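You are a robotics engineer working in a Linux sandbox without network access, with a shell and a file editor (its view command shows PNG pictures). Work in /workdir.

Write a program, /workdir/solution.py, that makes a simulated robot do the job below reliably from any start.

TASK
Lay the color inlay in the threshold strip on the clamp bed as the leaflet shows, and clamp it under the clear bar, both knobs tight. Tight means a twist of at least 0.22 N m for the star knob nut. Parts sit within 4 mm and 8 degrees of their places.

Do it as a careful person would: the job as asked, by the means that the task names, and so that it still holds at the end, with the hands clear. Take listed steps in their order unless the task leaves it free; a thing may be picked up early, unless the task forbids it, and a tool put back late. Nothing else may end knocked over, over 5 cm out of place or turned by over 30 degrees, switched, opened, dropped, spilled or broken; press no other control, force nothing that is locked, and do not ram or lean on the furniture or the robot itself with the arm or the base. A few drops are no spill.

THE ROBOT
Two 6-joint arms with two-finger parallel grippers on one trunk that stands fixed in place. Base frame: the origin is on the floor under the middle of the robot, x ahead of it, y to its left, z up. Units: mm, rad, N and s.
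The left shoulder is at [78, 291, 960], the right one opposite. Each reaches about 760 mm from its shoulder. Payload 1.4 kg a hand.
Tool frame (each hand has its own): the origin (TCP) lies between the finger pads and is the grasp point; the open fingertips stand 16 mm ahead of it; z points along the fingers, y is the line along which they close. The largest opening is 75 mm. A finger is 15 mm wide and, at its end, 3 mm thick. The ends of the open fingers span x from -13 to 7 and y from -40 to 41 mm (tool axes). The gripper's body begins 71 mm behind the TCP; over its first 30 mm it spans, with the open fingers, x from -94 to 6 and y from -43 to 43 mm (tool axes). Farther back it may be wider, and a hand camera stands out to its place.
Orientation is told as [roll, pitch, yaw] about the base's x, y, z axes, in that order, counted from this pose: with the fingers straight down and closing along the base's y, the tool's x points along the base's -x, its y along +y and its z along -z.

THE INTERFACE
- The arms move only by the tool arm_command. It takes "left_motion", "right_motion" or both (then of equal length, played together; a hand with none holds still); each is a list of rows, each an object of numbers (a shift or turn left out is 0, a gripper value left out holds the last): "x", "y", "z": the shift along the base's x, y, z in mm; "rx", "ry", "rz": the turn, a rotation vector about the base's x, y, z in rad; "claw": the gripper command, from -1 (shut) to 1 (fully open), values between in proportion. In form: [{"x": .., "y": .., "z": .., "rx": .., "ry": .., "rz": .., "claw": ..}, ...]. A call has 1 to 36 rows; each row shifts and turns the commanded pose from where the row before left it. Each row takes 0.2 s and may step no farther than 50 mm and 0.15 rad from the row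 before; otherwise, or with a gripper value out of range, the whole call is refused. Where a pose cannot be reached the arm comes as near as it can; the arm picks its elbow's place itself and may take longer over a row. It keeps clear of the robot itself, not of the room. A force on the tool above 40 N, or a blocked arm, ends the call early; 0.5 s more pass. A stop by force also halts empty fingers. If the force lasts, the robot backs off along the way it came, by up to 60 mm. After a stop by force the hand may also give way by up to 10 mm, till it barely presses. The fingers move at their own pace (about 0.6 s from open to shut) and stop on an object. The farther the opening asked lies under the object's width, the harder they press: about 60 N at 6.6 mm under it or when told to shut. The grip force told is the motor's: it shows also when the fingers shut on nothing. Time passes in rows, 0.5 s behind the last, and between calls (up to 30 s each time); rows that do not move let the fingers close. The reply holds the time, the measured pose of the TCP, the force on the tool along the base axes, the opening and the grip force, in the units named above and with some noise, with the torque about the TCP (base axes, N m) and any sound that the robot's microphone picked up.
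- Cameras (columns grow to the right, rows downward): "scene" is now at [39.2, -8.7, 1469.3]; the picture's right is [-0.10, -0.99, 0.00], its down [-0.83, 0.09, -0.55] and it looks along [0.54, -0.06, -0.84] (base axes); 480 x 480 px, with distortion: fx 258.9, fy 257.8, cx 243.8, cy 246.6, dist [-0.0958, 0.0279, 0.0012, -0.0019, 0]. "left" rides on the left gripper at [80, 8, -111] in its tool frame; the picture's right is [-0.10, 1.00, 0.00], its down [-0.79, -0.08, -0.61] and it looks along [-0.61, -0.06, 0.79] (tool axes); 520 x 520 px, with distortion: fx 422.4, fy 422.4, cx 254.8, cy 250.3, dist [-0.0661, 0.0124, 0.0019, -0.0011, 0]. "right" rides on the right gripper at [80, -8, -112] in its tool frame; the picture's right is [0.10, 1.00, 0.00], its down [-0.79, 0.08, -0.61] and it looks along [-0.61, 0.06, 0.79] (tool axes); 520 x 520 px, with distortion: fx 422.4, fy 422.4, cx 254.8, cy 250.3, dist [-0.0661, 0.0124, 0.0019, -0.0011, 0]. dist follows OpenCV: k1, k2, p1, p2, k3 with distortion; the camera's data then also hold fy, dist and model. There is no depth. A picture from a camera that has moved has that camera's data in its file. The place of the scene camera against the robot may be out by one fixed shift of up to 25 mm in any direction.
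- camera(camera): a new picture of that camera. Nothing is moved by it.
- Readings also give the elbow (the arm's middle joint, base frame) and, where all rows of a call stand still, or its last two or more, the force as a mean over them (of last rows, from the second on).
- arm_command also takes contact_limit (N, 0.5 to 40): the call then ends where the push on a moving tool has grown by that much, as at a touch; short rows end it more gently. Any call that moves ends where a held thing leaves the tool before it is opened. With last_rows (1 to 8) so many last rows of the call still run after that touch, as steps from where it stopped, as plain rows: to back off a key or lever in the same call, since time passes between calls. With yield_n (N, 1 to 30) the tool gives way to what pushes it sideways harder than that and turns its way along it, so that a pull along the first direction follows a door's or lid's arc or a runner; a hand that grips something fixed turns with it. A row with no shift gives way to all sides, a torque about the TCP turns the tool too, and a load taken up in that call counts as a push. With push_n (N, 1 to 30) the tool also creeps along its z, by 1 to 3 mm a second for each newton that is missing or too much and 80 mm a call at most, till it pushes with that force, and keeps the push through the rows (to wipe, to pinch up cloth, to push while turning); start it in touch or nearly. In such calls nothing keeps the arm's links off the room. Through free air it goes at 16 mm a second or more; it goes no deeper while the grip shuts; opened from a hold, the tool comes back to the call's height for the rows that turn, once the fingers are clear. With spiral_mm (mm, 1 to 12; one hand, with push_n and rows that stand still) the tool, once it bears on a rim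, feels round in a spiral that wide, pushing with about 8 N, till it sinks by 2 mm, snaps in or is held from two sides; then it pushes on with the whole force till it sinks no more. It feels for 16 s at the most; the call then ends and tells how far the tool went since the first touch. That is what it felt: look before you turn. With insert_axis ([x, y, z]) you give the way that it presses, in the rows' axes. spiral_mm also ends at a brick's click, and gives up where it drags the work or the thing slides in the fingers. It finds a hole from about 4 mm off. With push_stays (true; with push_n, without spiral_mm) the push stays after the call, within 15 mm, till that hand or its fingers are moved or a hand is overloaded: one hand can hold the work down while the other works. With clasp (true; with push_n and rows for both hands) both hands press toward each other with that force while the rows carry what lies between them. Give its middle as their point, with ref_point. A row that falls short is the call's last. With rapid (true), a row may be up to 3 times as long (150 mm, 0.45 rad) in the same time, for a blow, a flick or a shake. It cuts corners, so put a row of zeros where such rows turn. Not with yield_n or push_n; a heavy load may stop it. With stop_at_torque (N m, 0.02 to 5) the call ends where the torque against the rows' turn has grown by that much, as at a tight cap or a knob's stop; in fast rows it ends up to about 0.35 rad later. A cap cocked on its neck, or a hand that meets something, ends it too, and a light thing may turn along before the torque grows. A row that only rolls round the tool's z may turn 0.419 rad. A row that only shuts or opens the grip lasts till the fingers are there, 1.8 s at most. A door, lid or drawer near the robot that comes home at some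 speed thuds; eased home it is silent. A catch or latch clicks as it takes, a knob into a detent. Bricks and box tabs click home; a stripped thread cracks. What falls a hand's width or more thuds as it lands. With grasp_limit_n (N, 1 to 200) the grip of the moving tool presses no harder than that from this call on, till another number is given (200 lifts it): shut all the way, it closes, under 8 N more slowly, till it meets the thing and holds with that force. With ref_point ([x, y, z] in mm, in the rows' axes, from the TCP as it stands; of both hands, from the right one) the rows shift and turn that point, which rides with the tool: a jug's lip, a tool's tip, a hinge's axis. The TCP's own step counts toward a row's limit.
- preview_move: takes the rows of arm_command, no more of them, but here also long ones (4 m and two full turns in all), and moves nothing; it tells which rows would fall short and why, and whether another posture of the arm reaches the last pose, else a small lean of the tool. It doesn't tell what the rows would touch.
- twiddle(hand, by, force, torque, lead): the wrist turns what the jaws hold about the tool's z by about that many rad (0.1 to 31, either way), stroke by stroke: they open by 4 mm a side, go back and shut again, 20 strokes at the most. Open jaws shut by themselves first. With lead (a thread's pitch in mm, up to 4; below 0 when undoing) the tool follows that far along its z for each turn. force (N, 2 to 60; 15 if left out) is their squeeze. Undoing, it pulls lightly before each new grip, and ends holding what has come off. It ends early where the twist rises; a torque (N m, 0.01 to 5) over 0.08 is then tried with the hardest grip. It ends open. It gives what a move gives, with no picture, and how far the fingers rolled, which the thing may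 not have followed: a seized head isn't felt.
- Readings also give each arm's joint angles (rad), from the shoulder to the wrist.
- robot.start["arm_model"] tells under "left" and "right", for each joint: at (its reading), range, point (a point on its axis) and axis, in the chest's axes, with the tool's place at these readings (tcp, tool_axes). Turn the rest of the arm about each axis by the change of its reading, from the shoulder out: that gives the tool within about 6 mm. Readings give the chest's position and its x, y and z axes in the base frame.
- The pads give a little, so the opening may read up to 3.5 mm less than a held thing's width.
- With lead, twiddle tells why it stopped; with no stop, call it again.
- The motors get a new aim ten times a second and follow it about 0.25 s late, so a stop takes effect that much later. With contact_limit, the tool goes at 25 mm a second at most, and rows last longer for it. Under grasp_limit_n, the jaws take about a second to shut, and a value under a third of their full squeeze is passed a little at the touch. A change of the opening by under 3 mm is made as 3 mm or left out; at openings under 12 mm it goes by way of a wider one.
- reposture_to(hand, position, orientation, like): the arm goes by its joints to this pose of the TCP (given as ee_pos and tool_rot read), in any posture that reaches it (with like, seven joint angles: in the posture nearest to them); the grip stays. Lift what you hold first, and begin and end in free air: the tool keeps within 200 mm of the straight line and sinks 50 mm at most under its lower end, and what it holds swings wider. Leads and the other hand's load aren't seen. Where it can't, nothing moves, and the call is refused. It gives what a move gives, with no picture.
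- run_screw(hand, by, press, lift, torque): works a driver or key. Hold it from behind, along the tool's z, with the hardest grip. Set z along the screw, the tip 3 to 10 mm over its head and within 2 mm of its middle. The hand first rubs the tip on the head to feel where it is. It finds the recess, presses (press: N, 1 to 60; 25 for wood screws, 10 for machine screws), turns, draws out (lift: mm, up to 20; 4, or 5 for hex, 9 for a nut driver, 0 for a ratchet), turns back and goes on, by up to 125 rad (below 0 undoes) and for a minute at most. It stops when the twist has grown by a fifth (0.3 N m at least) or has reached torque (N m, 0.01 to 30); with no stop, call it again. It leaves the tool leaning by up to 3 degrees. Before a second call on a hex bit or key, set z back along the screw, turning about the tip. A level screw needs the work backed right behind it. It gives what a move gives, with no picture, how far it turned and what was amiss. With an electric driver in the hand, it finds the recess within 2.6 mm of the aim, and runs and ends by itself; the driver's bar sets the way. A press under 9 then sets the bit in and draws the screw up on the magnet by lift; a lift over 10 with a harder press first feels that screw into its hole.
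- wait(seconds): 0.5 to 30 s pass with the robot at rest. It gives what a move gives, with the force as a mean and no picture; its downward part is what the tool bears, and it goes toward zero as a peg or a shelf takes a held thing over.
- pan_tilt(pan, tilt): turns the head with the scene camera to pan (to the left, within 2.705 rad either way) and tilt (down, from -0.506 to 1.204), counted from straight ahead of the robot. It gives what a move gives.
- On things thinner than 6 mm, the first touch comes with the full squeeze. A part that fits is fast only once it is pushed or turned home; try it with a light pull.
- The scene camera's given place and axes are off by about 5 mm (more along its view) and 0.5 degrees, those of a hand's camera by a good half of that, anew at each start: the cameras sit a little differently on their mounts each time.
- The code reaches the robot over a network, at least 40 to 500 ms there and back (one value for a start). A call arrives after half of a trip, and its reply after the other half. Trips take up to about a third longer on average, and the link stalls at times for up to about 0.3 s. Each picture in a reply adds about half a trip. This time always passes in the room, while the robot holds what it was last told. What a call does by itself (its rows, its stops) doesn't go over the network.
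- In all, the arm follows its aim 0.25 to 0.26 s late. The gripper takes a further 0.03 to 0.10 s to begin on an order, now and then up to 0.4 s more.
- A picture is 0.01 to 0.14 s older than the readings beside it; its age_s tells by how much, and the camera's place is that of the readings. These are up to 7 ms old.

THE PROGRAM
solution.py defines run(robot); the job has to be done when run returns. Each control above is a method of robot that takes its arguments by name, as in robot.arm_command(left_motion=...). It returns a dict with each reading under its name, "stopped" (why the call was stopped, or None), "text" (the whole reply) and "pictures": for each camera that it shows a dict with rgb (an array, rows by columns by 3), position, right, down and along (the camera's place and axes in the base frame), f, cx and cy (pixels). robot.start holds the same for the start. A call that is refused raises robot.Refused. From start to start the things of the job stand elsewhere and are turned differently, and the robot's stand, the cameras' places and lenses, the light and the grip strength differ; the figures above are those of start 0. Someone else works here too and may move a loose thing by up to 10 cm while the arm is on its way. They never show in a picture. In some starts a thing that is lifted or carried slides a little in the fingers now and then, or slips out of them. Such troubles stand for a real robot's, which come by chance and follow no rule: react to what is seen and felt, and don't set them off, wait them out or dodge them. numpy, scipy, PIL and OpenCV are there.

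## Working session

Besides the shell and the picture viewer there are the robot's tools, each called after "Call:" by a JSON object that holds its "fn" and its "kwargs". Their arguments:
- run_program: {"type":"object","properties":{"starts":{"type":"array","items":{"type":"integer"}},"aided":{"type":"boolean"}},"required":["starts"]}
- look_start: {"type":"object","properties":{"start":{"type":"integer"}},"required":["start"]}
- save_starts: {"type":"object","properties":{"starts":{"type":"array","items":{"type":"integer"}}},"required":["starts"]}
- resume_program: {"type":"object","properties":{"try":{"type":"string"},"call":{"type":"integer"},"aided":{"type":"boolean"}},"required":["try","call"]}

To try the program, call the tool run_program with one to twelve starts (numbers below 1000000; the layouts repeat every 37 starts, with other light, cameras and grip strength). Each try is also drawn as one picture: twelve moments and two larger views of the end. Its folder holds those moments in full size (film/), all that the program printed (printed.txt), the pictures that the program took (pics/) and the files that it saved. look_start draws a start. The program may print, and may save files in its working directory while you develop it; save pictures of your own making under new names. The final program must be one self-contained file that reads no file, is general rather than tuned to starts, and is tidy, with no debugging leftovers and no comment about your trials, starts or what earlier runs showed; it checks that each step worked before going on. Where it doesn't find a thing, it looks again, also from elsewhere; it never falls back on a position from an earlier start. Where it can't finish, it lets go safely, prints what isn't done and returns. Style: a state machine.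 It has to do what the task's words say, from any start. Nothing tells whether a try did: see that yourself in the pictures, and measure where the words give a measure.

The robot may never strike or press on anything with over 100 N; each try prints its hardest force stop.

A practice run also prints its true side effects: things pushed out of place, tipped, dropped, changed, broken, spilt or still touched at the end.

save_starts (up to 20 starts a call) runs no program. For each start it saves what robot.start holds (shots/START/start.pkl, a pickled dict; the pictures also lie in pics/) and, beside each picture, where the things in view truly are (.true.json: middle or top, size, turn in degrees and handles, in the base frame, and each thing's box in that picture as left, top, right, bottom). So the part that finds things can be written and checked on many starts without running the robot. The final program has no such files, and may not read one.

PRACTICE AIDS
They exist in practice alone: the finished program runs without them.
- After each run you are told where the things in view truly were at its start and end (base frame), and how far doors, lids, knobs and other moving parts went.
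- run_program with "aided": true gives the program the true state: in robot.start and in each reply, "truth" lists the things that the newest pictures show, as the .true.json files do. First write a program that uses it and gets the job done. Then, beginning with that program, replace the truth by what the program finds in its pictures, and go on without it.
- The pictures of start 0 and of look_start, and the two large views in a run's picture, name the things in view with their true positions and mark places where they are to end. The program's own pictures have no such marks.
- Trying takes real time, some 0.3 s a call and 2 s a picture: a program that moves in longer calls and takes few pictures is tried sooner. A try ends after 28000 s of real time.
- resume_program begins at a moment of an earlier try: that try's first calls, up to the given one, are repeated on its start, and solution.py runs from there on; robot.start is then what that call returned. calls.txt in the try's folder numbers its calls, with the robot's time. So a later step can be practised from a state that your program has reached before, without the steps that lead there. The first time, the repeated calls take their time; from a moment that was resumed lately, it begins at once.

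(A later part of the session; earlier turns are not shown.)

```bash
cd /workdir && for s in 18 16 3 11 15 19 37 41 45 50 42 44; do echo "== $s"; grep -E "SETBACK|STOPPED|CRASH|DROP|TRUTH|STATE ADJUST" runs/040_start$s/dbg.txt | cut -c1-260; done
```

```text
== 18
DROPS []
STATE ADJUST ('blue piece', 1) call 450 t=929 cpu=61 rss=226
STATE ADJUST ('blue piece', 1) call 470 t=960 cpu=64 rss=226
STATE ADJUST ('blue piece', 1) call 487 t=989 cpu=65 rss=226
STATE ADJUST None call 508 t=1023 cpu=70 rss=226
STATE ADJUST None call 525 t=1051 cpu=71 rss=226
SETBACK the grip on the bar missed
  TRUTH [167.8  -1.2   1.9] 105.64 7.12 [([187.0, -16.0, -13.0], -82.0, 0)]
SETBACK the bar is not where it was
  TRUTH [189.  -2.  -6.] 98.09 0.01 [([187.0, -16.0, -13.0], -82.0, 0)]
  TRUTH [156.8  -1.   -5.9] 91.25 0.01 [([156.0, -13.0, -13.0], -89.0, 0)]
  TRUTH [-124.2  -43.7    5.9] 90.66 0.03 [([-123.0, -56.0, -1.0], -89.0, 0)]
   STOPPED stopped in row 19 (right hand): the torque grew by the amount asked; the commanded pose is now the measured one
   STOPPED stopped in row 15 (right hand): the torque grew by the amount asked; the commanded pose is now the measured one
   STOPPED stopped in row 4 (right hand): the torque grew by the amount asked; the commanded pose is now the measured one
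   STOPPED stopped in row 23 (left hand): the torque grew by the amount asked; the commanded pose is now the measured one
   STOPPED stopped in row 14 (left hand): the torque grew by the amount asked; the commanded pose is now the measured one
   STOPPED stopped in row 3 (left hand): the torque grew by the amount asked; the commanded pose is now the measured one
   STOPPED stopped in row 4 (left hand): the torque grew by the amount asked; the commanded pose is now the measured one
== 16
DROPS []
SETBACK the green piece is not where it was
  TRUTH [ 24.7 319.9   6.1] -78.3 0.0 [([7.0, -324.0, 4.0], -66.0, 0), ([23.0, 309.0, 4.0], 102.0, 0)]
SETBACK the blue piece does not go into the groove
  TRUTH [-122.6 -182.5    6. ] 75.31 0.0 [([-1.0, 5.0, 33.0], -90.0, 0), ([-123.0, -191.0, 4.0], -107.0, 0)]
STATE ADJUST ('blue piece', 1) call 626 t=1389 cpu=78 rss=226
STATE ADJUST ('blue piece', 1) call 643 t=1416 cpu=79 rss=226
SETBACK the bar does not lie in its place
  TRUTH [ 1.  -1.8 54.9] -90.24 0.33 [([-0.0, -11.0, 54.0], -90.0, 1)]
   STOPPED stopped in row 30 (right hand): the torque grew by the amount asked; the commanded pose is now the measured one
   STOPPED stopped in row 9 (right hand): the torque grew by the amount asked; the commanded pose is now the measured one
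   STOPPED stopped in row 15 (right hand): the torque grew by the amount asked; the commanded pose is now the measured one
   STOPPED stopped in row 4 (right hand): the torque grew by the amount asked; the commanded pose is now the measured one
   STOPPED stopped in row 14 (right hand): the torque grew by the amount asked; the commanded pose is now the measured one
   STOPPED stopped in row 4 (right hand): the torque grew by the amount asked; the commanded pose is now the measured one
   STOPPED stopped in row 4 (right hand): the torque grew by the amount asked; the commanded pose is now the measured one
   STOPPED stopped in row 4 (right hand): the torque grew by the amount asked; the commanded pose is now the measured one
   STOPPED stopped in row 4 (right hand): the torque grew by the amount asked; the commanded pose is now the measured one
   STOPPED stopped in row 4 (right hand): the torque grew by the amount asked; the commanded pose is now the measured one
   STOPPED stopped in row 4 (right hand): the torque grew by the amount asked; the commanded pose is now the measured one
   STOPPED stopped in row 4 (right hand): the torque grew by the amount asked; the commanded pose is now the measured one
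   STOPPED stopped in row 4 (right hand): the torque grew by the amount asked; the commanded pose is now the measured one
   STOPPED stopped in row 4 (right hand): the torque grew by the amount asked; the commanded pose is now the measured one
   STOPPED stopped in row 4 (left hand): the torque grew by the amount asked; the commanded pose is now the measured one
   STOPPED stopped in row 4 (right hand): the torque grew by the amount asked; the commanded pose is now the measured one
== 3
DROPS []
SETBACK the grip on the pink piece missed
  TRUTH [-157.9  237.7    6.1] 59.44 0.0 [([-139.0, 310.0, -1.0], -119.0, 0), ([79.0, 335.0, -1.0], -125.0, 0)]
SETBACK the grip on the brown piece missed
  TRUTH [ 144.7 -214.4    2. ] -108.11 36.8 [([169.0, -227.0, -13.0], 111.0, 0), ([7.0, -322.0, -1.0], 164.0, 0)]
  TRUTH [-125.7  -43.5    6. ] -114.2 0.0 [([-122.0, -57.0, -1.0], 66.0, 0), ([7.0, -322.0, -1.0], 164.0, 0)]
STATE ADJUST ('blue piece', 0) call 423 t=903 cpu=62 rss=227
STATE ADJUST ('blue piece', 1) call 468 t=991 cpu=66 rss=227
STATE ADJUST ('blue piece', 1) call 485 t=1018 cpu=67 rss=227
STATE ADJUST ('blue piece', 1) call 504 t=1064 cpu=70 rss=227
   STOPPED stopped in row 30 (right hand): the torque grew by the amount asked; the commanded pose is now the measured one
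   STOPPED stopped in row 21 (left hand): the torque grew by the amount asked; the commanded pose is now the measured one
== 11
DROPS []
SETBACK the black piece is not where it was
  TRUTH [-135.9 -259.6    6. ] -143.55 0.0 [([-3.0, 110.0, 32.0], 90.0, 0), ([-138.0, -256.0, 3.0], 35.0, 0)]
  TRUTH [-121.6 -135.1    6.1] -60.34 0.02 [([-3.0, 110.0, 32.0], 90.0, 0), ([-124.0, -130.0, 3.0], 119.0, 0)]
STATE ADJUST ('blue piece', 1) call 402 t=814 cpu=61 rss=234
STATE ADJUST None call 425 t=857 cpu=66 rss=234
STATE ADJUST None call 440 t=882 cpu=67 rss=234
SETBACK the grip on the bar missed
  TRUTH [ 96.4 109.1   6.1] 85.25 0.01 [([91.0, 112.0, 3.0], 86.0, 0)]
SETBACK the grip on the bar missed
  TRUTH [ 94.4 109.3   6.2] 86.13 0.02 [([87.0, 111.0, 3.0], 86.0, 0)]
   STOPPED stopped in row 12 (right hand): the held thing left the tool; the commanded pose is now the measured one
SETBACK a move was stopped in row 12 (right hand): the held thing left the tool; the commanded pose is now the measured one
  TRUTH [  38.5 -280.7   11.5] 124.38 179.82 [([-2.0, 156.0, 68.0], -105.0, 0), ([35.0, -276.0, 8.0], -175.0, 180)]
  TRUTH [-110.5 -211.4   11.5] 11.24 0.0 [([-2.0, 156.0, 68.0], -105.0, 0), ([-113.0, -207.0, 8.0], -109.0, 0)]
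   STOPPED stopped in row 25 (right hand): the torque grew by the amount asked; the commanded pose is now the measured one
   STOPPED stopped in row 11 (right hand): the torque grew by the amount asked; the commanded pose is now the measured one
   STOPPED stopped in row 16 (right hand): the torque grew by the amount asked; the commanded pose is now the measured one
   STOPPED stopped in row 4 (right hand): the torque grew by the amount asked; the commanded pose is now the measured one
   STOPPED stopped in row 7 (right hand): the torque grew by the amount asked; the commanded pose is now the measured one
   STOPPED stopped in row 3 (right hand): the torque grew by the amount asked; the commanded pose is now the measured one
   STOPPED stopped in row 7 (right hand): the torque grew by the amount asked; the commanded pose is now the measured one
   STOPPED stopped in row 4 (right hand): the torque grew by the amount asked; the commanded pose is now the measured one
   STOPPED stopped in row 4 (right hand): the torque grew by the amount asked; the commanded pose is now the measured one
   STOPPED stopped in row 4 (right hand): the torque grew by the amount asked; the commanded pose is now the measured one
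   STOPPED stopped in row 4 (right hand): the torque grew by the amount asked; the commanded pose is now the measured one
   STOPPED stopped in row 4 (right hand): the torque grew by the amount asked; the commanded pose is now the measured one
   STOPPED stopped in row 21 (left hand): the torque grew by the amount asked; the commanded pose is now the measured one
   STOPPED stopped in row 4 (right hand): the torque grew by the amount asked; the commanded pose is now the measured one
== 15
DROPS []
SETBACK the black piece is not where it was
  TRUTH [-80.9 336.5   6. ] -24.16 0.0 [([-83.0, 326.0, -2.0], 156.0, 0), ([-109.0, -415.0, -4.0], 61.0, 34)]
SETBACK the grip on the brown piece missed
  TRUTH [ 133.5 -227.6    6. ] -125.83 0.02 [([149.0, -230.0, -14.0], 9.0, 0), ([-191.0, -246.0, -9.0], 42.0, 40)]
STATE ADJUST ('blue piece', 0) call 395 t=814 cpu=55 rss=227
STATE ADJUST ('blue piece', 0) call 413 t=849 cpu=57 rss=227
STATE ADJUST ('blue piece', 1) call 460 t=937 cpu=61 rss=227
STATE ADJUST ('blue piece', 1) call 478 t=972 cpu=63 rss=227
STATE ADJUST ('blue piece', 1) call 496 t=1004 cpu=64 rss=227
   STOPPED stopped in row 4 (right hand): the torque grew by the amount asked; the commanded pose is now the measured one
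   STOPPED stopped in row 23 (right hand): the torque grew by the amount asked; the commanded pose is now the measured one
   STOPPED stopped in row 10 (right hand): the torque grew by the amount asked; the commanded pose is now the measured one
   STOPPED stopped in row 5 (left hand): the torque grew by the amount asked; the commanded pose is now the measured one
   STOPPED stopped in row 16 (left hand): the torque grew by the amount asked; the commanded pose is now the measured one
   STOPPED stopped in row 6 (right hand): the torque grew by the amount asked; the commanded pose is now the measured one
== 19
DROPS []
SETBACK the green piece does not sit in the hand as it should
  TRUTH [-122.    47.6    6. ] -149.92 0.01 [([-193.0, -292.0, -7.0], -9.0, 26), ([-123.0, 50.0, 1.0], 30.0, 0)]
STATE ADJUST None call 462 t=911 cpu=64 rss=227
STATE ADJUST None call 481 t=943 cpu=66 rss=227
   STOPPED stopped in row 13 (right hand): the torque grew by the amount asked; the commanded pose is now the measured one
   STOPPED stopped in row 7 (right hand): the torque grew by the amount asked; the commanded pose is now the measured one
   STOPPED stopped in row 27 (right hand): the torque grew by the amount asked; the commanded pose is now the measured one
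   STOPPED stopped in row 20 (left hand): the torque grew by the amount asked; the commanded pose is now the measured one
== 37
DROPS [('pink piece', 0), ('brown piece', 1), ('blue piece', 1)]
DROPPED pink piece [  0.6 -10.4  35.8] 0.0
SETBACK dropped on purpose
  TRUTH [ 0.4 78.  34.1] -89.88 0.75 [([-15.0, 66.0, 30.0], -90.0, 0)]
DROPPED brown piece [-0.7 -3.2 33.8] 0.0
SETBACK dropped on purpose
  TRUTH [ 1.7  1.1 37. ] -21.16 10.18 [([-13.0, -11.0, 32.0], -20.0, 170), ([-16.0, 26.0, 30.0], 89.0, 0)]
  TRUTH [-123.6 -182.3    6. ] 128.07 0.0 [([-138.0, -193.0, 1.0], 128.0, 180), ([-16.0, 26.0, 30.0], 89.0, 0)]
DROPPED blue piece [ 0.3  7.1 39. ] 0.0
SETBACK dropped on purpose
  TRUTH [-63.4   9.9  10.9] 59.78 90.01 [([-16.0, 2.0, 30.0], -91.0, 0), ([-78.0, -1.0, 6.0], 60.0, 90)]
  TRUTH [-124.9 -175.9    6.1] 107.66 0.01 [([-16.0, 2.0, 30.0], -91.0, 0), ([-139.0, -187.0, 1.0], -73.0, 0)]
STATE ADJUST ('blue piece', 1) call 767 t=1812 cpu=175 rss=651
STATE ADJUST ('blue piece', 1) call 784 t=1845 cpu=176 rss=651
STATE ADJUST ('blue piece', 1) call 800 t=1871 cpu=178 rss=651
STATE ADJUST None call 823 t=1923 cpu=181 rss=651
SETBACK the bar is not where it was
  TRUTH [135.7 -32.7   6.8] 95.64 20.95 [([120.0, -45.0, 1.0], 96.0, 21)]
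  TRUTH [-124.9    1.4    5.8] 91.39 0.02 [([-139.0, -10.0, 1.0], 91.0, 0)]
== 41
DROPS [('blue piece', 1), ('pink piece', 0), ('brown piece', 1)]
DROPPED pink piece [-7.  -7.7 23.2] 0.0
SETBACK dropped on purpose
  TRUTH [-1.4 80.  36.6] -89.74 4.41 [([4.0, 85.0, 28.0], -92.0, 0)]
DROPPED brown piece [ 1.5  0.7 22. ] 0.0
SETBACK dropped on purpose
  TRUTH [  2.1 -33.4  35.8] 88.88 7.3 [([4.0, 41.0, 28.0], 90.0, 0), ([7.0, -28.0, 30.0], -90.0, 9)]
DROPPED blue piece [-23.4  22.2  21.1] 0.0
SETBACK dropped on purpose
  TRUTH [-56.9 -12.3  10.9] 87.81 90.0 [([5.0, 19.0, 28.0], -90.0, 0), ([-52.0, -7.0, 4.0], 88.0, 90)]
  TRUTH [-121.1 -183.1    6. ] 89.54 0.0 [([5.0, 19.0, 28.0], -90.0, 0), ([-116.0, -178.0, -1.0], -91.0, 0)]
STATE ADJUST ('blue piece', 1) call 533 t=1097 cpu=101 rss=648
STATE ADJUST ('blue piece', 1) call 549 t=1121 cpu=103 rss=648
SETBACK the grip on the bar missed
  TRUTH [145.2 139.9   3.8] 80.32 12.3 [([180.0, 149.0, -13.0], 94.0, 0)]
SETBACK the bar is not where it was
  TRUTH [176.4 144.3  -5.9] 94.25 0.04 [([180.0, 149.0, -13.0], 94.0, 0)]
  TRUTH [-123.6   44.8    5.9] 89.27 0.02 [([-118.0, 50.0, -1.0], 89.0, 0)]
   STOPPED stopped in row 13 (right hand): the torque grew by the amount asked; the commanded pose is now the measured one
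   STOPPED stopped in row 19 (right hand): the torque grew by the amount asked; the commanded pose is now the measured one
   STOPPED stopped in row 10 (left hand): the torque grew by the amount asked; the commanded pose is now the measured one
   STOPPED stopped in row 24 (left hand): the torque grew by the amount asked; the commanded pose is now the measured one
   STOPPED stopped in row 5 (right hand): the torque grew by the amount asked; the commanded pose is now the measured one
== 45
DROPS [('pink piece', 1), ('brown piece', 1), ('green piece', 0)]
DROPPED pink piece [ 9.8  1.7 24.2] 0.0
SETBACK dropped on purpose
  TRUTH [ -9.3 -79.   44.9] 83.33 90.42 [([-18.0, 69.0, 38.0], -91.0, 0), ([-27.0, -95.0, 47.0], 84.0, 90)]
  TRUTH [-124.8  -93.     6. ] 123.39 0.0 [([-18.0, 69.0, 38.0], -91.0, 0), ([-142.0, -109.0, 9.0], -57.0, 0)]
DROPPED green piece [ 2.1  2.3 39.2] 0.0
SETBACK dropped on purpose
  TRUTH [67.2 19.   6.1] 18.88 0.01 [([-201.0, -218.0, 6.0], 129.0, 25), ([49.0, 4.0, 9.0], -161.0, 0)]
   STOPPED stopped in row 1 (right hand): the held thing left the tool; the commanded pose is now the measured one
SETBACK a move was stopped in row 1 (right hand): the held thing left the tool; the commanded pose is now the measured one
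  TRUTH [-183.6 -202.9    2.2] -51.02 21.62 [([-213.0, -224.0, -3.0], 134.0, 0), ([-19.0, 46.0, 38.0], 90.0, 0)]
  TRUTH [-122.5 -181.2    6. ] -89.06 0.0 [([-140.0, -197.0, 9.0], 90.0, 0), ([-19.0, 46.0, 38.0], 90.0, 0)]
DROPPED brown piece [ 2.6  7.5 27.5] 0.0
SETBACK dropped on purpose
  TRUTH [ -2.1 -17.4  37.1] 95.17 7.47 [([-19.0, 20.0, 38.0], 89.0, 0), ([-20.0, -33.0, 40.0], -84.0, 8)]
SETBACK the grip on the brown piece missed
  TRUTH [ -1.1 -16.8  39.9] 97.3 6.72 [([-18.0, 20.0, 38.0], 89.0, 0), ([-17.0, -31.0, 38.0], -90.0, 0)]
   STOPPED stopped in row 9 (right hand): the held thing left the tool; the commanded pose is now the measured one
SETBACK a move was stopped in row 9 (right hand): the held thing left the tool; the commanded pose is now the measured one
  TRUTH [  94.5 -218.8    6.1] 102.14 0.0 [([-19.0, -2.0, 38.0], -90.0, 0), ([76.0, -234.0, 9.0], -79.0, 0)]
STATE ADJUST ('blue piece', 1) call 611 t=1252 cpu=158 rss=648
STATE ADJUST ('blue piece', 1) call 627 t=1275 cpu=159 rss=648
   STOPPED stopped in row 8 (left hand): the held thing left the tool; the commanded pose is now the measured one
SETBACK a move was stopped in row 8 (left hand): the held thing left the tool; the commanded pose is now the measured one
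  TRUTH [ 15.7 343.4  11.5] 16.76 0.0 [([-3.0, 327.0, 14.0], 136.0, 0), ([-208.0, -291.0, 3.0], 136.0, 5)]
   STOPPED stopped in row 24 (right hand): the torque grew by the amount asked; the commanded pose is now the measured one
   STOPPED stopped in row 8 (right hand): the torque grew by the amount asked; the commanded pose is now the measured one
   STOPPED stopped in row 8 (right hand): the torque grew by the amount asked; the commanded pose is now the measured one
   STOPPED stopped in row 11 (left hand): the torque grew by the amount asked; the commanded pose is now the measured one
   STOPPED stopped in row 29 (right hand): the torque grew by the amount asked; the commanded pose is now the measured one
== 50
DROPS [('green piece', 0), ('blue piece', 0), ('blue piece', 1)]
DROPPED green piece [-0.3 -3.9 41.7] 0.0
SETBACK dropped on purpose
  TRUTH [-16.   54.8  38.5] -66.38 1.92 [([-1.0, 56.0, 38.0], 114.0, 0)]
DROPPED blue piece [-0.4 -5.5 41. ] 0.0
SETBACK dropped on purpose
  TRUTH [ 3.5  9.2 37.6] -84.46 7.57 [([19.0, 10.0, 36.0], 95.0, 9), ([-175.0, -378.0, 0.0], 112.0, 21)]
DROPPED blue piece [-5.  26.6 29.9] 0.0
SETBACK dropped on purpose
  TRUTH [ -2.  -18.4  42.7] -15.69 93.53 [([15.0, 14.0, 34.0], -90.0, 0), ([14.0, -18.0, 40.0], 158.0, 90)]
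   STOPPED stopped in row 3 (right hand): the held thing left the tool; the commanded pose is now the measured one
SETBACK a move was stopped in row 3 (right hand): the held thing left the tool; the commanded pose is now the measured one
  TRUTH [ 19.5 -19.8  43.9] -10.59 96.02 [([15.0, 14.0, 34.0], -90.0, 0), ([34.0, -20.0, 43.0], 155.0, 90)]
  TRUTH [-120.9 -186.7    6. ] 70.47 0.0 [([15.0, 14.0, 34.0], -90.0, 0), ([-106.0, -185.0, 5.0], -110.0, 0)]
STATE ADJUST ('blue piece', 1) call 549 t=1107 cpu=109 rss=653
   STOPPED stopped in row 27 (right hand): the torque grew by the amount asked; the commanded pose is now the measured one
   STOPPED stopped in row 13 (right hand): the torque grew by the amount asked; the commanded pose is now the measured one
   STOPPED stopped in row 10 (right hand): the torque grew by the amount asked; the commanded pose is now the measured one
   STOPPED stopped in row 4 (right hand): the torque grew by the amount asked; the commanded pose is now the measured one
   STOPPED stopped in row 4 (right hand): the torque grew by the amount asked; the commanded pose is now the measured one
   STOPPED stopped in row 3 (right hand): the torque grew by the amount asked; the commanded pose is now the measured one
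   STOPPED stopped in row 4 (right hand): the torque grew by the amount asked; the commanded pose is now the measured one
   STOPPED stopped in row 6 (right hand): the torque grew by the amount asked; the commanded pose is now the measured one
   STOPPED stopped in row 4 (right hand): the torque grew by the amount asked; the commanded pose is now the measured one
   STOPPED stopped in row 4 (right hand): the torque grew by the amount asked; the commanded pose is now the measured one
   STOPPED stopped in row 6 (right hand): the torque grew by the amount asked; the commanded pose is now the measured one
   STOPPED stopped in row 4 (right hand): the torque grew by the amount asked; the commanded pose is now the measured one
   STOPPED stopped in row 5 (right hand): the torque grew by the amount asked; the commanded pose is now the measured one
   STOPPED stopped in row 4 (left hand): the torque grew by the amount asked; the commanded pose is now the measured one
   STOPPED stopped in row 13 (right hand): the torque grew by the amount asked; the commanded pose is now the measured one
== 42
DROPS [('brown piece', 1), ('blue piece', 0), ('knob', 0), ('green piece', 1)]
DROPPED green piece [ 5.  -1.  23.5] 0.0
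SETBACK dropped on purpose
  TRUTH [  4.6 -48.7  40.7] 54.87 1.19 [([11.0, -59.0, 30.0], -125.0, 10), ([6.0, 52.0, 28.0], 90.0, 0)]
DROPPED brown piece [-13.6  10.4  22.6] 0.0
SETBACK dropped on purpose
  TRUTH [ -2.4 -15.8  43.1] 165.32 85.18 [([3.0, -29.0, 35.0], -14.0, 93), ([6.0, 29.0, 28.0], 90.0, 0)]
SETBACK the grip on the brown piece missed
  TRUTH [ -2.9 -17.   43.1] 158.14 85.16 [([7.0, -45.0, 28.0], -91.0, 0), ([7.0, 28.0, 28.0], 90.0, 0)]
DROPPED blue piece [-21.9  -5.   29.2] 0.0
SETBACK dropped on purpose
  TRUTH [-9.6  8.3 38.7] -31.26 9.24 [([-3.0, -2.0, 31.0], -32.0, 8), ([63.0, -355.0, -1.0], -108.0, 0)]
  TRUTH [-122.2 -135.6    6. ] 142.25 0.0 [([-115.0, -145.0, -1.0], -38.0, 0), ([63.0, -355.0, -1.0], -108.0, 0)]
STATE ADJUST ('blue piece', 1) call 599 t=1264 cpu=161 rss=645
STATE ADJUST ('blue piece', 1) call 615 t=1287 cpu=162 rss=645
DROPPED knob [ -4.6 -20.3  39.2] 0.0
SETBACK dropped on purpose
  TRUTH [ -0.1 125.5  63.3] 119.91 7.73 [([5.0, 116.0, 58.0], -1.0, 0), ([79.0, -287.0, 4.0], 148.0, 0)]
   STOPPED stopped in row 7 (right hand): the torque grew by the amount asked; the commanded pose is now the measured one
   STOPPED stopped in row 32 (left hand): the torque grew by the amount asked; the commanded pose is now the measured one
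== 44
DROPS [('knob', 1), ('blue piece', 0), ('brown piece', 1), ('green piece', 0)]
DROPPED green piece [ 3.8 -0.5 23.7] 0.0
SETBACK dropped on purpose
  TRUTH [-0.2 52.3 34.8] -90.01 1.02 [([-154.0, -344.0, 2.0], 98.0, 0), ([10.0, 40.0, 31.0], 90.0, 0)]
SETBACK the grip on the green piece missed
  TRUTH [-1.2 51.4 36.2] -90.26 8.82 [([-154.0, -344.0, 2.0], 98.0, 0), ([9.0, 40.0, 31.0], 90.0, 0)]
SETBACK the grip on the green piece missed
  TRUTH [-1.8 51.7 36.5] -89.85 2.4 [([-154.0, -344.0, 2.0], 98.0, 0), ([10.0, 39.0, 31.0], 90.0, 0)]
DROPPED brown piece [-9.9 -0.7 29.1] 0.0
SETBACK dropped on purpose
  TRUTH [ -1.5 -36.9  42.5] 99.01 89.91 [([8.0, -49.0, 40.0], -82.0, 90), ([9.0, 26.0, 31.0], 90.0, 0)]
  TRUTH [-136.  -100.2    6. ] 156.08 0.0 [([-126.0, -112.0, 2.0], -24.0, 0), ([9.0, 26.0, 31.0], 90.0, 0)]
DROPPED blue piece [10.5 -4.3 41.3] 0.0
SETBACK dropped on purpose
  TRUTH [ 0.1  5.  36.2] -23.03 177.4 [([10.0, -9.0, 31.0], -26.0, 180), ([23.0, -305.0, 2.0], -90.0, 0)]
  TRUTH [-125.8  -86.1   14.8] -71.64 90.0 [([-115.0, -98.0, 11.0], -72.0, 90), ([23.0, -305.0, 2.0], -90.0, 0)]
  TRUTH [-132.6   -5.7    6. ] 144.06 0.0 [([-122.0, -18.0, 2.0], -37.0, 0), ([23.0, -305.0, 2.0], -90.0, 0)]
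STATE ADJUST ('blue piece', 1) call 715 t=1627 cpu=169 rss=642
STATE ADJUST ('blue piece', 1) call 732 t=1653 cpu=171 rss=642
STATE ADJUST ('blue piece', 1) call 751 t=1682 cpu=173 rss=642
SETBACK no finger reaches there
  TRUTH [249.7 -83.1  -6. ] 79.67 0.03 [([255.0, -94.0, -10.0], -100.0, 0)]
SETBACK no finger reaches there
  TRUTH [249.7 -83.1  -6. ] 79.67 0.03 [([255.0, -94.0, -10.0], -100.0, 0)]
SETBACK no finger reaches there
  TRUTH [249.7 -83.1  -6. ] 79.67 0.03 [([255.0, -94.0, -10.0], -100.0, 0)]
SETBACK no finger reaches there
  TRUTH [249.7 -83.1  -6. ] 79.67 0.03 [([255.0, -94.0, -10.0], -100.0, 0)]
SETBACK no finger reaches there
  TRUTH [249.7 -83.1  -6. ] 79.67 0.03 [([255.0, -94.0, -10.0], -100.0, 0)]
SETBACK no finger reaches there
  TRUTH [249.7 -83.1  -6. ] 79.67 0.03 [([255.0, -94.0, -10.0], -100.0, 0)]
SETBACK no finger reaches there
  TRUTH [249.7 -83.1  -6. ] 79.67 0.03 [([255.0, -94.0, -10.0], -100.0, 0)]
SETBACK no finger reaches there
  TRUTH [249.7 -83.1  -6. ] 79.67 0.03 [([255.0, -94.0, -10.0], -100.0, 0)]
SETBACK no finger reaches there
```

View /workdir/runs/040_start44/film.png

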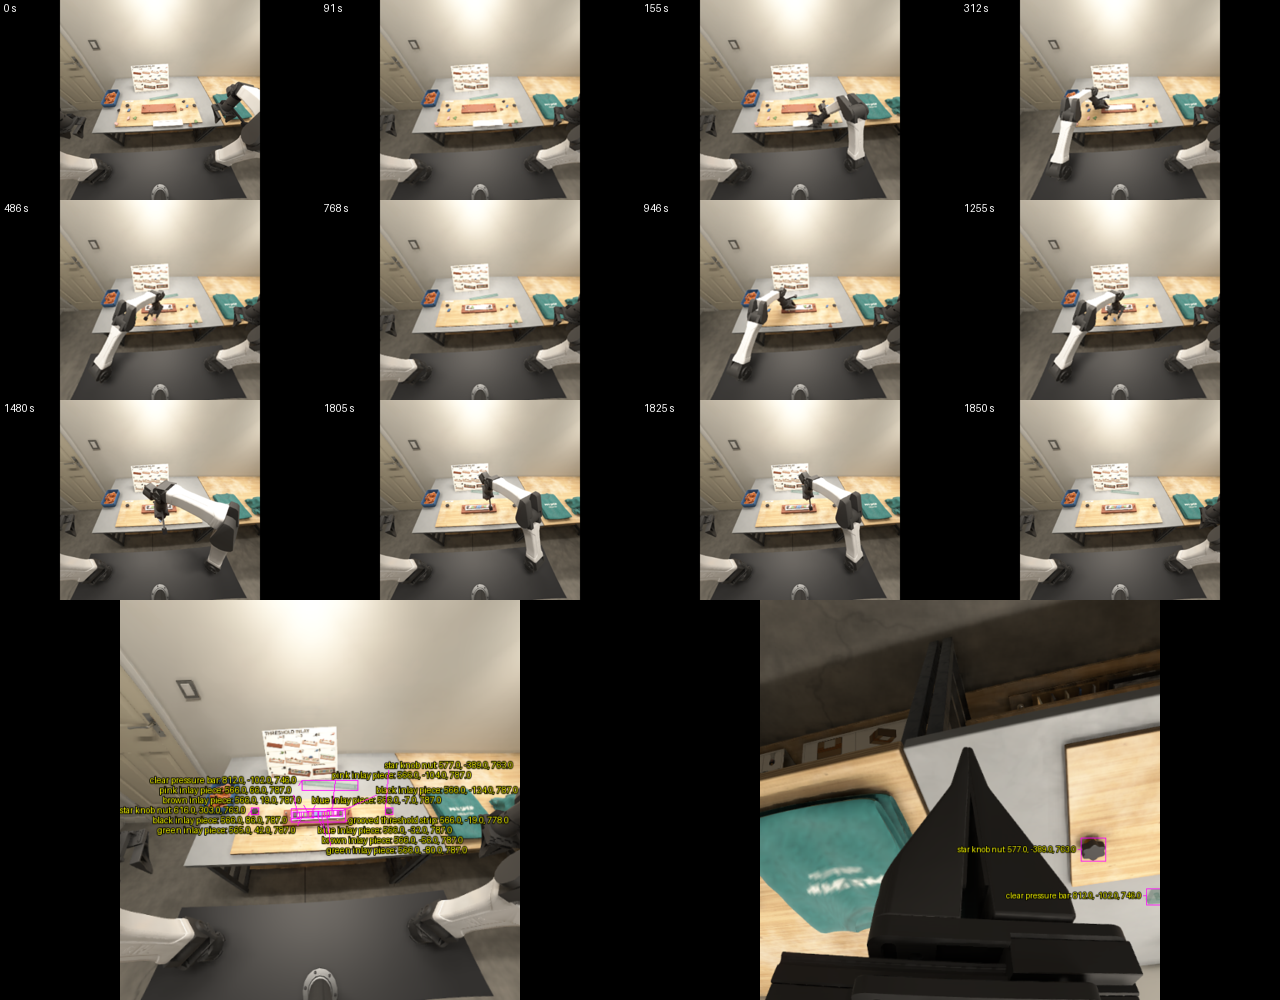

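```bash
cd /workdir && cat src/82_clasp.py src/90_job.py
```

```text
# ----------------------------------------------------------------- the bar behind the bed

def leftward(bar):
    """The bar's pose with its x to the left, so that its y points toward the robot."""
    return bar.T if bar.T[1, 0] > 0 else bar.T @ HALF_TURN


def find_again(bench, bar, arms):
    """Makes sure with the hands' cameras that the bar is where it was, and measures it anew."""
    T = refit_slab([bench.look(arm) for arm in arms], BAR, bar.T, bench.covers([bar]), 14, 0.45)
    bar.forget()
    if T is None:
        raise Setback("the bar is not where it was")
    bar.T = T


class Tow:
    """One stroke of shut fingers that brings the bar to where it is easier to take.

    Hooked over its far edge, they draw it near and in line with the bed. Once it is, they push it
    by its end toward the middle between the arms. At its near end they merely swivel it, which is
    done only if it is needed to get any grip at all. Where earlier strokes have jammed is avoided.
    """

    HOOK = 12.0

    def __init__(self, bench, bar, needed, jams):
        self.bench, self.bar, self.cost, self.start, self.jams = bench, bar, np.inf, leftward(bar), jams
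        self.hooks = (-120, -90) * bool(needed) + (-45, 0, 40, 80, 120)
        yaws, rolls = degrees(-180, 165, 15), degrees(0, 70, 5)
        R = attitude(yaws[:, None], 0.0, rolls)
        for (first, last, force, extra), arm in itertools.product(self.strokes(), bench.arms):
            ends = [pose(point - FINGER_LENGTH * R[..., 2], R) for point in (first, last)]
            costs = [posture_cost(arm, poses) + 3 * rolls for poses in ends]
            for cost, poses, obstacles in zip(costs, ends, (bench.obstacles(), bench.obstacles([bar]))):
                if (can := np.isfinite(cost)).any():
                    cost[can] += room_cost(hand_room(arm, shifted(poses[can], 3 * UP), 0, obstacles))
            total = costs[0].min(axis=1) + costs[1].min(axis=1) + extra
            total += 8 * sum(np.linalg.norm(jam - first) < 45 for jam in jams)
            if total.min() < self.cost:
                yaw, self.cost, self.arm, self.force = total.argmin(), total.min(), arm, force
                self.first, self.last = (poses[yaw, cost[yaw].argmin()] for poses, cost in zip(ends, costs))
        log("tow", self.cost, *([self.arm.name, describe(self.first), self.first[:3, 3], describe(self.last), self.last[:3, 3]] if np.isfinite(self.cost) else []))  #dbg

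    def strokes(self):
        """Where the fingertips might start and end, with which force, and how much less that would be worth.

        Strokes that tip the bar over the board's edge are kept short, lest its raised end ride up on the bed.
        """
        T, (length, width, height) = self.start, BAR_SIZE
        left, right = apply(T, np.outer((1, -1), (length / 2, 0, 0)))[:, 0]
        on_table = T[2, 3] < TABLE + 2
        line = BOARD_HIGH[0] + width / 2 if on_table else np.clip(min(left, right), 80, 112)
        if max(left, right) > line + 25:
            for along in self.hooks:
                first = apply(T, (along * np.sign(left - right), -width / 2 - self.HOOK, height - 1))
                last = np.array([line + width / 2 + self.HOOK, first[1], TABLE * on_table + height - 1])
                if first[0] > BOARD_HIGH[0] + width / 2 and not on_table:
                    last[0] = max(last[0], first[0] - max(min(left, right) - 80, 20))
                if first[0] > last[0] + 12:
                    yield first, last, -2.5 * UP, 5 * (along <= 0) + abs(along - 70) / 60
            return
        aside = np.mean([apply(arm.model.base, shoulder(arm.side))[1] for arm in self.bench.arms]) - T[1, 3]
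        slides = np.sign(aside) * np.arange(10, min(abs(aside), 150), 10)
        room = clearance(T @ pose(np.outer(slides, (1, 0, 0))), BAR.surface, self.bench.bodies([self.bar])) if len(slides) else []
        for slide in slides[np.cumprod(np.greater(room, 5)) > 0][3:][::-3]:
            first = apply(T, (-np.sign(slide) * (length / 2 + 14), 0, 6))
            yield first, first + (slide + 7 * np.sign(slide)) * T[:3, 0], -0.3 * UP, -abs(slide) / 20

    def draw(self):
        bench, arm, bar = self.bench, self.arm, self.bar
        bench.use(arm)
        bench.travel(arm, raised(self.first, 60), FULL_OPENING)
        find_again(bench, bar, [arm])
        first = shifted(self.first, bar.T[:3, 3] - self.start[:3, 3])
        arm.set_opening(0, 30)
        arm.settle(shifted(first, 12 * UP), 1.5)
        arm.press(first, self.force)
        bar.forget()
        stroke = offset(self.last, first)
        way, length = unit(stroke[:3] * (1, 1, 0)), np.linalg.norm(stroke[:2])
        most_lag = 7 + 15 * abs(way[1])
        for T in nudged(first, np.outer(np.linspace(0, 1, 2 + int(1.3 * length / most_lag))[1:], stroke)):
            if arm.press(T, self.force, 4)[:3] @ way < -most_lag:
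                self.jams.append(apply(arm.tool, FINGER_LENGTH * UP))
                break
        log("  towed", show(offset(arm.tool, self.last)), self.jams)  #dbg
        arm.relax()
        arm.move(shifted(arm.tool, 50 * UP - 6 * way), 8)


class Clasp:
    """Brings the bar to the board's front, pressed end to end between the shut fingers of both hands.

    It serves where the bar lies too far off for one hand to close across it. The hands lean out to
    get there and may come more upright on the way back, so that the bar lands on an edge and settles.
    """

    FORCE, GAP, HIGH = 7.0, 9.0, STUD_TOP + 32

    def __init__(self, bench, planner):
        self.bench, self.bar = bench, planner.thing
        self.roll = math.atan2(*leftward(self.bar)[2, 1:3])
        self.cost, options = np.inf, [self.holds_at_rest(arm) for arm in bench.arms]
        places = planner.stage_places()[:, 6] + abs(np.array(STAGE)[:, 1] - self.bar.middle[1] / 2) / 90
        for place, roll in itertools.product(cheapest(places, 7), np.minimum(self.roll + degrees(0, 36, 12), 0.85)):
            landing = pose(STAGE[place] + (6 + 15 * abs(math.sin(roll))) * UP, rot_y(roll) @ rot_z(math.pi / 2)) @ pose(-BAR.middle)
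            costs = [cost + self.cost_along(arm, self.way(landing)[3:], holds, -1) for arm, (holds, cost) in zip(bench.arms, options)]
            cost = max(cost.min() for cost in costs) + 2 * abs(roll) + places[place] - places.min()
            if cost < self.cost:
                self.cost, self.landing = cost, landing
                self.holds = [holds[cost.argmin()] for (holds, _), cost in zip(options, costs)]
        log("clasp", self.cost, *([self.landing[:3, 3], np.degrees(tilt(self.landing)), [describe(h) for h in self.holds]] if np.isfinite(self.cost) else []))  #dbg

    def way(self, landing):
        """The bar's poses: at rest, just lifted, high up, over the bed, high in front, landed."""
        start = leftward(self.bar)
        level = pose(start[:3, 3], rot_z(heading(start)) @ rot_x(self.roll))
        high, front = (shifted(T, (self.HIGH - T[2, 3]) * UP) for T in (level, landing))
        return np.array([start, shifted(start, 25 * UP), high, nudged(high, offset(front, high) / 2), front, landing])

    def cost_along(self, arm, way, holds, low):
        """For each hold: the worst posture on the way, and how cramped it is at the way's low pose."""
        poses = way[:, None] @ holds
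        cost = posture_cost(arm, poses).max(axis=0)
        if (can := np.isfinite(cost)).any():
            for gap in (0, self.GAP):
                cost[can] += room_cost(hand_room(arm, poses[low, can] @ pose((-gap, 0, 0)), 0, self.bench.obstacles([self.bar]))) / 4
        return cost

    def holds_at_rest(self, arm):
        """Poses, in the bar's frame, at which a hand lays its fingers' edges flat against its end; and their costs."""
        R = attitude(0.0, 0.0, degrees(-65, 65, 2.5))
        at = (BAR_SIZE[0] / 2 + FINGER_EDGE, 0, 2) - fingertips(R, BAR_SIZE[2] - 2) * (0, 1, 1)
        holds = pose(R=rot_z(math.pi * (arm.side > 0))) @ pose(at, R)
        return holds, self.cost_along(arm, self.way(np.eye(4))[:3], holds, 0)

    def beside(self, T, hold, height):
        return raised(T @ hold @ pose((-self.GAP, 0, 0)), height)

    def lead(self, start, end, forces=(FORCE, FORCE), gaps=(0, 0)):
        """Leads both hands with the bar from one pose to another, while their force and their gap to its ends change.

        Returns the bar's middle, and whether the hands are as far apart as the bar is long.
        """
        shares = np.r_[0, eased(max(10, int(distance(end, start)[0] / 9)))]
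        poses = nudged(start, np.outer(shares, offset(end, start)))
        force, gap = between(*np.transpose([forces, gaps]), shares).T
        parts = {}
        for arm, hold in zip(self.bench.arms, self.holds):
            inward = arm.side * poses[:, :3, 0]
            parts[arm] = arm.way_along(shifted(poses @ hold, -gap[:, None] * inward), force[:, None] * inward)
        play(parts, 2)
        left, right = (apply(arm.tool @ inverse(hold), BAR.middle) for arm, hold in zip(self.bench.arms, self.holds))
        log("  clasp", *[show(offset(arm.tool, end @ hold)) for arm, hold in zip(self.bench.arms, self.holds)])  #dbg
        return (left + right) / 2, (left - right) @ end[:3, 0] > -3 * self.FORCE

    def carry(self):
        bench, bar = self.bench, self.bar
        for arm, hold in zip(bench.arms, self.holds):
            bench.travel(arm, self.beside(leftward(bar), hold, 60), FULL_OPENING)
        find_again(bench, bar, bench.arms)
        for arm, hold in zip(bench.arms, self.holds):
            arm.set_opening(0, 30)
            arm.settle(self.beside(leftward(bar), hold, 22), 2.0)
            arm.press(self.beside(leftward(bar), hold, 0))
        find_again(bench, bar, bench.arms)
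        way = self.way(self.landing)
        bar.forget()
        self.lead(way[0], way[0], (0, self.FORCE), (self.GAP, 0))
        for start, end in zip(way, way[1:]):
            bar.last_place, held = self.lead(start, end)
            [peek(bench, arm) for arm in bench.arms[:1]]  #dbg
            if not held:
                break
        self.lead(end, end, (self.FORCE, 0), (0, self.GAP))
        for arm, hold in zip(bench.arms, self.holds):
            arm.move(self.beside(end, hold, 50), 8, FULL_OPENING)
        if not held:
            raise Setback("the bar slipped from between the hands")


# ----------------------------------------------------------------- the state machine

State = enum.Enum("State", "SURVEY CHOOSE ADJUST INSPECT FIND FETCH TAKE SHIFT LAY CHECK TIGHTEN RECOVER RETIRE DONE")
Step = collections.namedtuple("Step", "kind place")
STEPS = [Step(STRIP, 0), *(Step(piece, place) for piece in PIECES for place in (0, 1)),
         Step(BAR, 0), Step(KNOB, 0), Step(KNOB, 1)]
ROW = [Step(piece, 0) for piece in PIECES] + [Step(piece, 1) for piece in reversed(PIECES)]
MOST_SETBACKS, MOST_GRIPS, MOST_TOWS, MOST_SLIDES, EASY = 8, 14, 10, 5, 6.0


class Job:
    """Goes through the leaflet's steps; each state does its part and names the state to follow."""

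    def __init__(self, robot):
        self.robot = robot
        self.bench = Bench(robot)
        self.worker = Worker(self.bench)
        self.done, self.surveyed, self.inspected, self.tight = {}, False, False, False
        self.step = self.thing = self.planner = self.arm = self.sliding = self.trouble = None
        self.setbacks, self.grips, self.slides = (collections.Counter() for _ in range(3))
        self.tows, self.jams = 0, []

    def run(self, state=State.SURVEY):
        while state is not State.DONE:
            snapshot(self, state)  #dbg
            log("STATE", state.name, self.step and (self.step.kind.name, self.step.place), CALLS())  #dbg
            try:
                state = getattr(self, state.name.lower())()
            except (Setback, self.robot.Refused, ValueError, IndexError, TypeError, RuntimeError) as trouble:
                self.trouble = trouble
                isinstance(trouble, Setback) or log("CRASH", __import__("traceback").format_exc())  #dbg
                log("SETBACK", trouble)  #dbg
                state = State.DONE if state is State.RETIRE else State.RECOVER
        left = [f"laying a {step.kind.name}" for step in STEPS if step not in self.done]
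        left += [f"bringing a {piece.kind.name} to its place" for piece in self.bench.inlaid()
                 if abs(piece.gap - piece.kind.own_gap) > 4]
        left += ["tightening the knobs"] * (not self.tight)
        print(f"Not done: {', '.join(left)} ({self.trouble})." if left else "The inlay is laid and clamped.")

    def survey(self):
        self.bench.survey()
        self.surveyed = True
        return State.CHOOSE

    def choose(self):
        """Takes up the first step that is not done, with the loose thing nearest to its place."""
        self.done = {step: thing for step, thing in self.done.items() if thing.laid}
        step = next((step for step in STEPS if step not in self.done), None)
        if step is None:
            self.step = None
            return State.TIGHTEN
        self.sliding = self.to_slide(step)
        if self.sliding and self.slides[step] < MOST_SLIDES:
            self.slides[step] += 1
            return State.ADJUST
        if step.kind is BAR and not self.inspected:
            return State.INSPECT
        goal = self.worker.place_of(*step)

        def remoteness(thing):
            place = thing.last_place if thing.T is None else thing.middle
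            return 400 if place is None else abs(place[1] - 3 * goal[1, 3])

        if step != self.step:
            self.step = step
            self.thing = min((thing for thing in self.bench.all_of(step.kind) if not thing.laid), key=remoteness)
            self.planner = Planner(self.bench, self.thing, goal)
        return State.FIND

    def to_slide(self, step):
        """The laid piece that has to be slid before the step, with the gap that it is to have; or None.

        A piece that goes in between two others needs all the groove's slack. Before the bar, that is shared out again.
        """
        wanted = dict.fromkeys(ROW[4:6], PIECES[-1].own_gap - 0.3) if step.kind is BAR else {}
        if step in ROW:
            k = ROW.index(step)
            wanted = {ROW[j]: SLACK * (ROW[j].place == (j < k)) for j in (k - 1, k + 1) if 0 <= j < len(ROW)}
        if not wanted or any(other not in self.done for other in wanted):
            return None
        piece, gap = max(((self.done[other], gap) for other, gap in wanted.items()), key=lambda pair: abs(pair[0].gap - pair[1]))
        return (piece, gap) if abs(max(piece.gap, 0) - gap) > 1.4 else None

    def adjust(self):
        piece, gap = self.sliding
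        self.inspected = False
        if not self.worker.check_piece(self.worker.slide(piece, gap), piece):
            piece.forget()
            self.step = None
            raise Setback(f"the {piece.kind.name} has left its seat")
        return State.CHOOSE

    def inspect(self):
        """Looks the whole inlay over before it is covered; a piece that has left its seat is to be laid again."""
        for place in (0, 1):
            pieces = [self.done[Step(kind, place)] for kind in PIECES]
            point = np.mean([piece.middle for piece in pieces], axis=0)
            view = self.bench.look_at(self.bench.nearest_arm(point), point, 230, 0.0, 0.4)
            if view is None:
                raise Setback("the inlay cannot be looked over")
            self.worker.fit_inlay(view)
            for piece in [piece for piece in pieces if not self.worker.shows_seated(piece, view)]:
                if not self.worker.piece_is_seated(piece, view):
                    piece.forget()
            if all(piece.laid for piece in pieces):
                pieces[-1].gap = max(piece.gap for piece in pieces)
        self.inspected = all(thing.laid for thing in self.done.values())
        self.step = None
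        return State.CHOOSE

    def find(self):
        self.bench.search([self.thing], self.thing.last_place)
        if self.thing.T is None:
            raise Setback(f"a {self.thing.kind.name} cannot be found")
        return State.FETCH if self.thing.kind is BAR else State.TAKE

    def fetch(self):
        """One hand takes the bar where it lies, or both bring it to the front; from far behind the bed it is towed first."""
        plan, behind = self.planner.pick(), self.thing.middle[0] > 50
        if plan and not behind:
            return State.TAKE
        grip_cost, clasp = plan.cost if plan else np.inf, Clasp(self.bench, self.planner)
        if behind and min(grip_cost, clasp.cost) > EASY + 3 * len(self.jams) and self.tows < MOST_TOWS:
            tow = Tow(self.bench, self.thing, min(grip_cost, clasp.cost) > 16, self.jams)
            if tow.cost < np.inf:
                self.tows += 1
                tow.draw()
                return State.FIND
        if grip_cost <= clasp.cost + 0.5:
            return State.TAKE
        clasp.carry()
        return State.FIND

    def take(self):
        self.grips[self.step] += 1
        self.arm = self.worker.take(self.planner)
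        cost = self.planner.laying(self.arm, self.arm.in_hand[None])[0][0]
        log("  laying cost", cost)  #dbg
        return State.LAY if cost < (6 if self.grips[self.step] < 3 else np.inf) else State.SHIFT

    def shift(self):
        """The grip will not do for laying the thing: it is put down where a better one can be had."""
        if self.grips[self.step] > MOST_GRIPS:
            raise Setback(f"no grip will do for laying the {self.thing.kind.name}")
        self.worker.put_aside(self.arm, self.planner)
        return State.FIND

    def lay(self):
        goal = self.planner.laying(self.arm, self.arm.in_hand[None])[1][0]
        if self.step.kind is STRIP:
            self.worker.lay_slab(self.arm, goal, 8)
        elif self.step.kind is BAR:
            self.worker.lay_slab(self.arm, goal, STUD_TOP - goal[2, 3])
        elif self.step.kind is KNOB:
            self.worker.start_knob(self.arm, goal)
        else:
            self.worker.lay_piece(self.arm, goal)
        return State.CHECK

    def check(self):
        if self.step.kind is STRIP:
            in_place = self.worker.fit_inlay(self.bench.look(self.arm)).share > 0.7
        elif self.step.kind is BAR:
            in_place = self.worker.bar_is_seated(self.thing)
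        elif self.step.kind is KNOB:
            in_place = self.worker.knob_is_on(self.bench.look(self.arm), self.thing)
        else:
            self.thing.seat, self.thing.laid = self.step.kind.seats[self.step.place], True
            in_place = self.worker.check_piece(self.arm, self.thing)
        if not in_place:
            if self.step.kind is not BAR:
                self.thing.forget()
            raise Setback(f"the {self.thing.kind.name} does not lie in its place")
        self.thing.laid, self.done[self.step] = True, self.thing
        return State.CHOOSE

    def tighten(self):
        """Takes the knobs in turn. The first to bear levers the bar up against the other, so it is eased again."""
        left, right = (Screw(self.bench, self.done[Step(KNOB, place)]) for place in (0, 1))
        if left.level > Screw.NEARLY_DOWN:
            left.turn_down(Screw.NEARLY_DOWN, Screw.SNUG)
        for screw, torque, back in ((right, Screw.SNUG, STROKE), (left, Screw.FIRM, 0), (right, Screw.FIRM, 0),
                                    (left, Screw.FIRM, 0)):
            if not screw.turn_down(Screw.LOWEST, torque, back):
                screw.knob.laid = False
                raise Setback("a knob turns without getting tight")
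        self.tight = True
        return State.RETIRE

    def recover(self):
        """Empties the hands and has another go at the step, unless it has failed too often."""
        self.setbacks[self.step] += 1
        if self.setbacks[self.step] > MOST_SETBACKS + 2:
            return State.RETIRE
        for arm in sorted(self.bench.arms, key=lambda arm: bool(arm.held)) if self.surveyed else ():
            self.worker.back_off(arm)
            if arm.held:
                self.worker.put_aside(arm, self.planner)
                self.inspected &= self.step.kind is not BAR
        if self.setbacks[self.step] > MOST_SETBACKS:
            return State.RETIRE
        return State.CHOOSE if self.surveyed else State.SURVEY

    def retire(self):
        for arm in self.bench.arms:
            if arm.held:
                self.worker.set_down(arm)
        for arm in self.bench.arms:
            self.bench.park(arm)
        return State.DONE


def run(robot):
    Job(robot).run()
```

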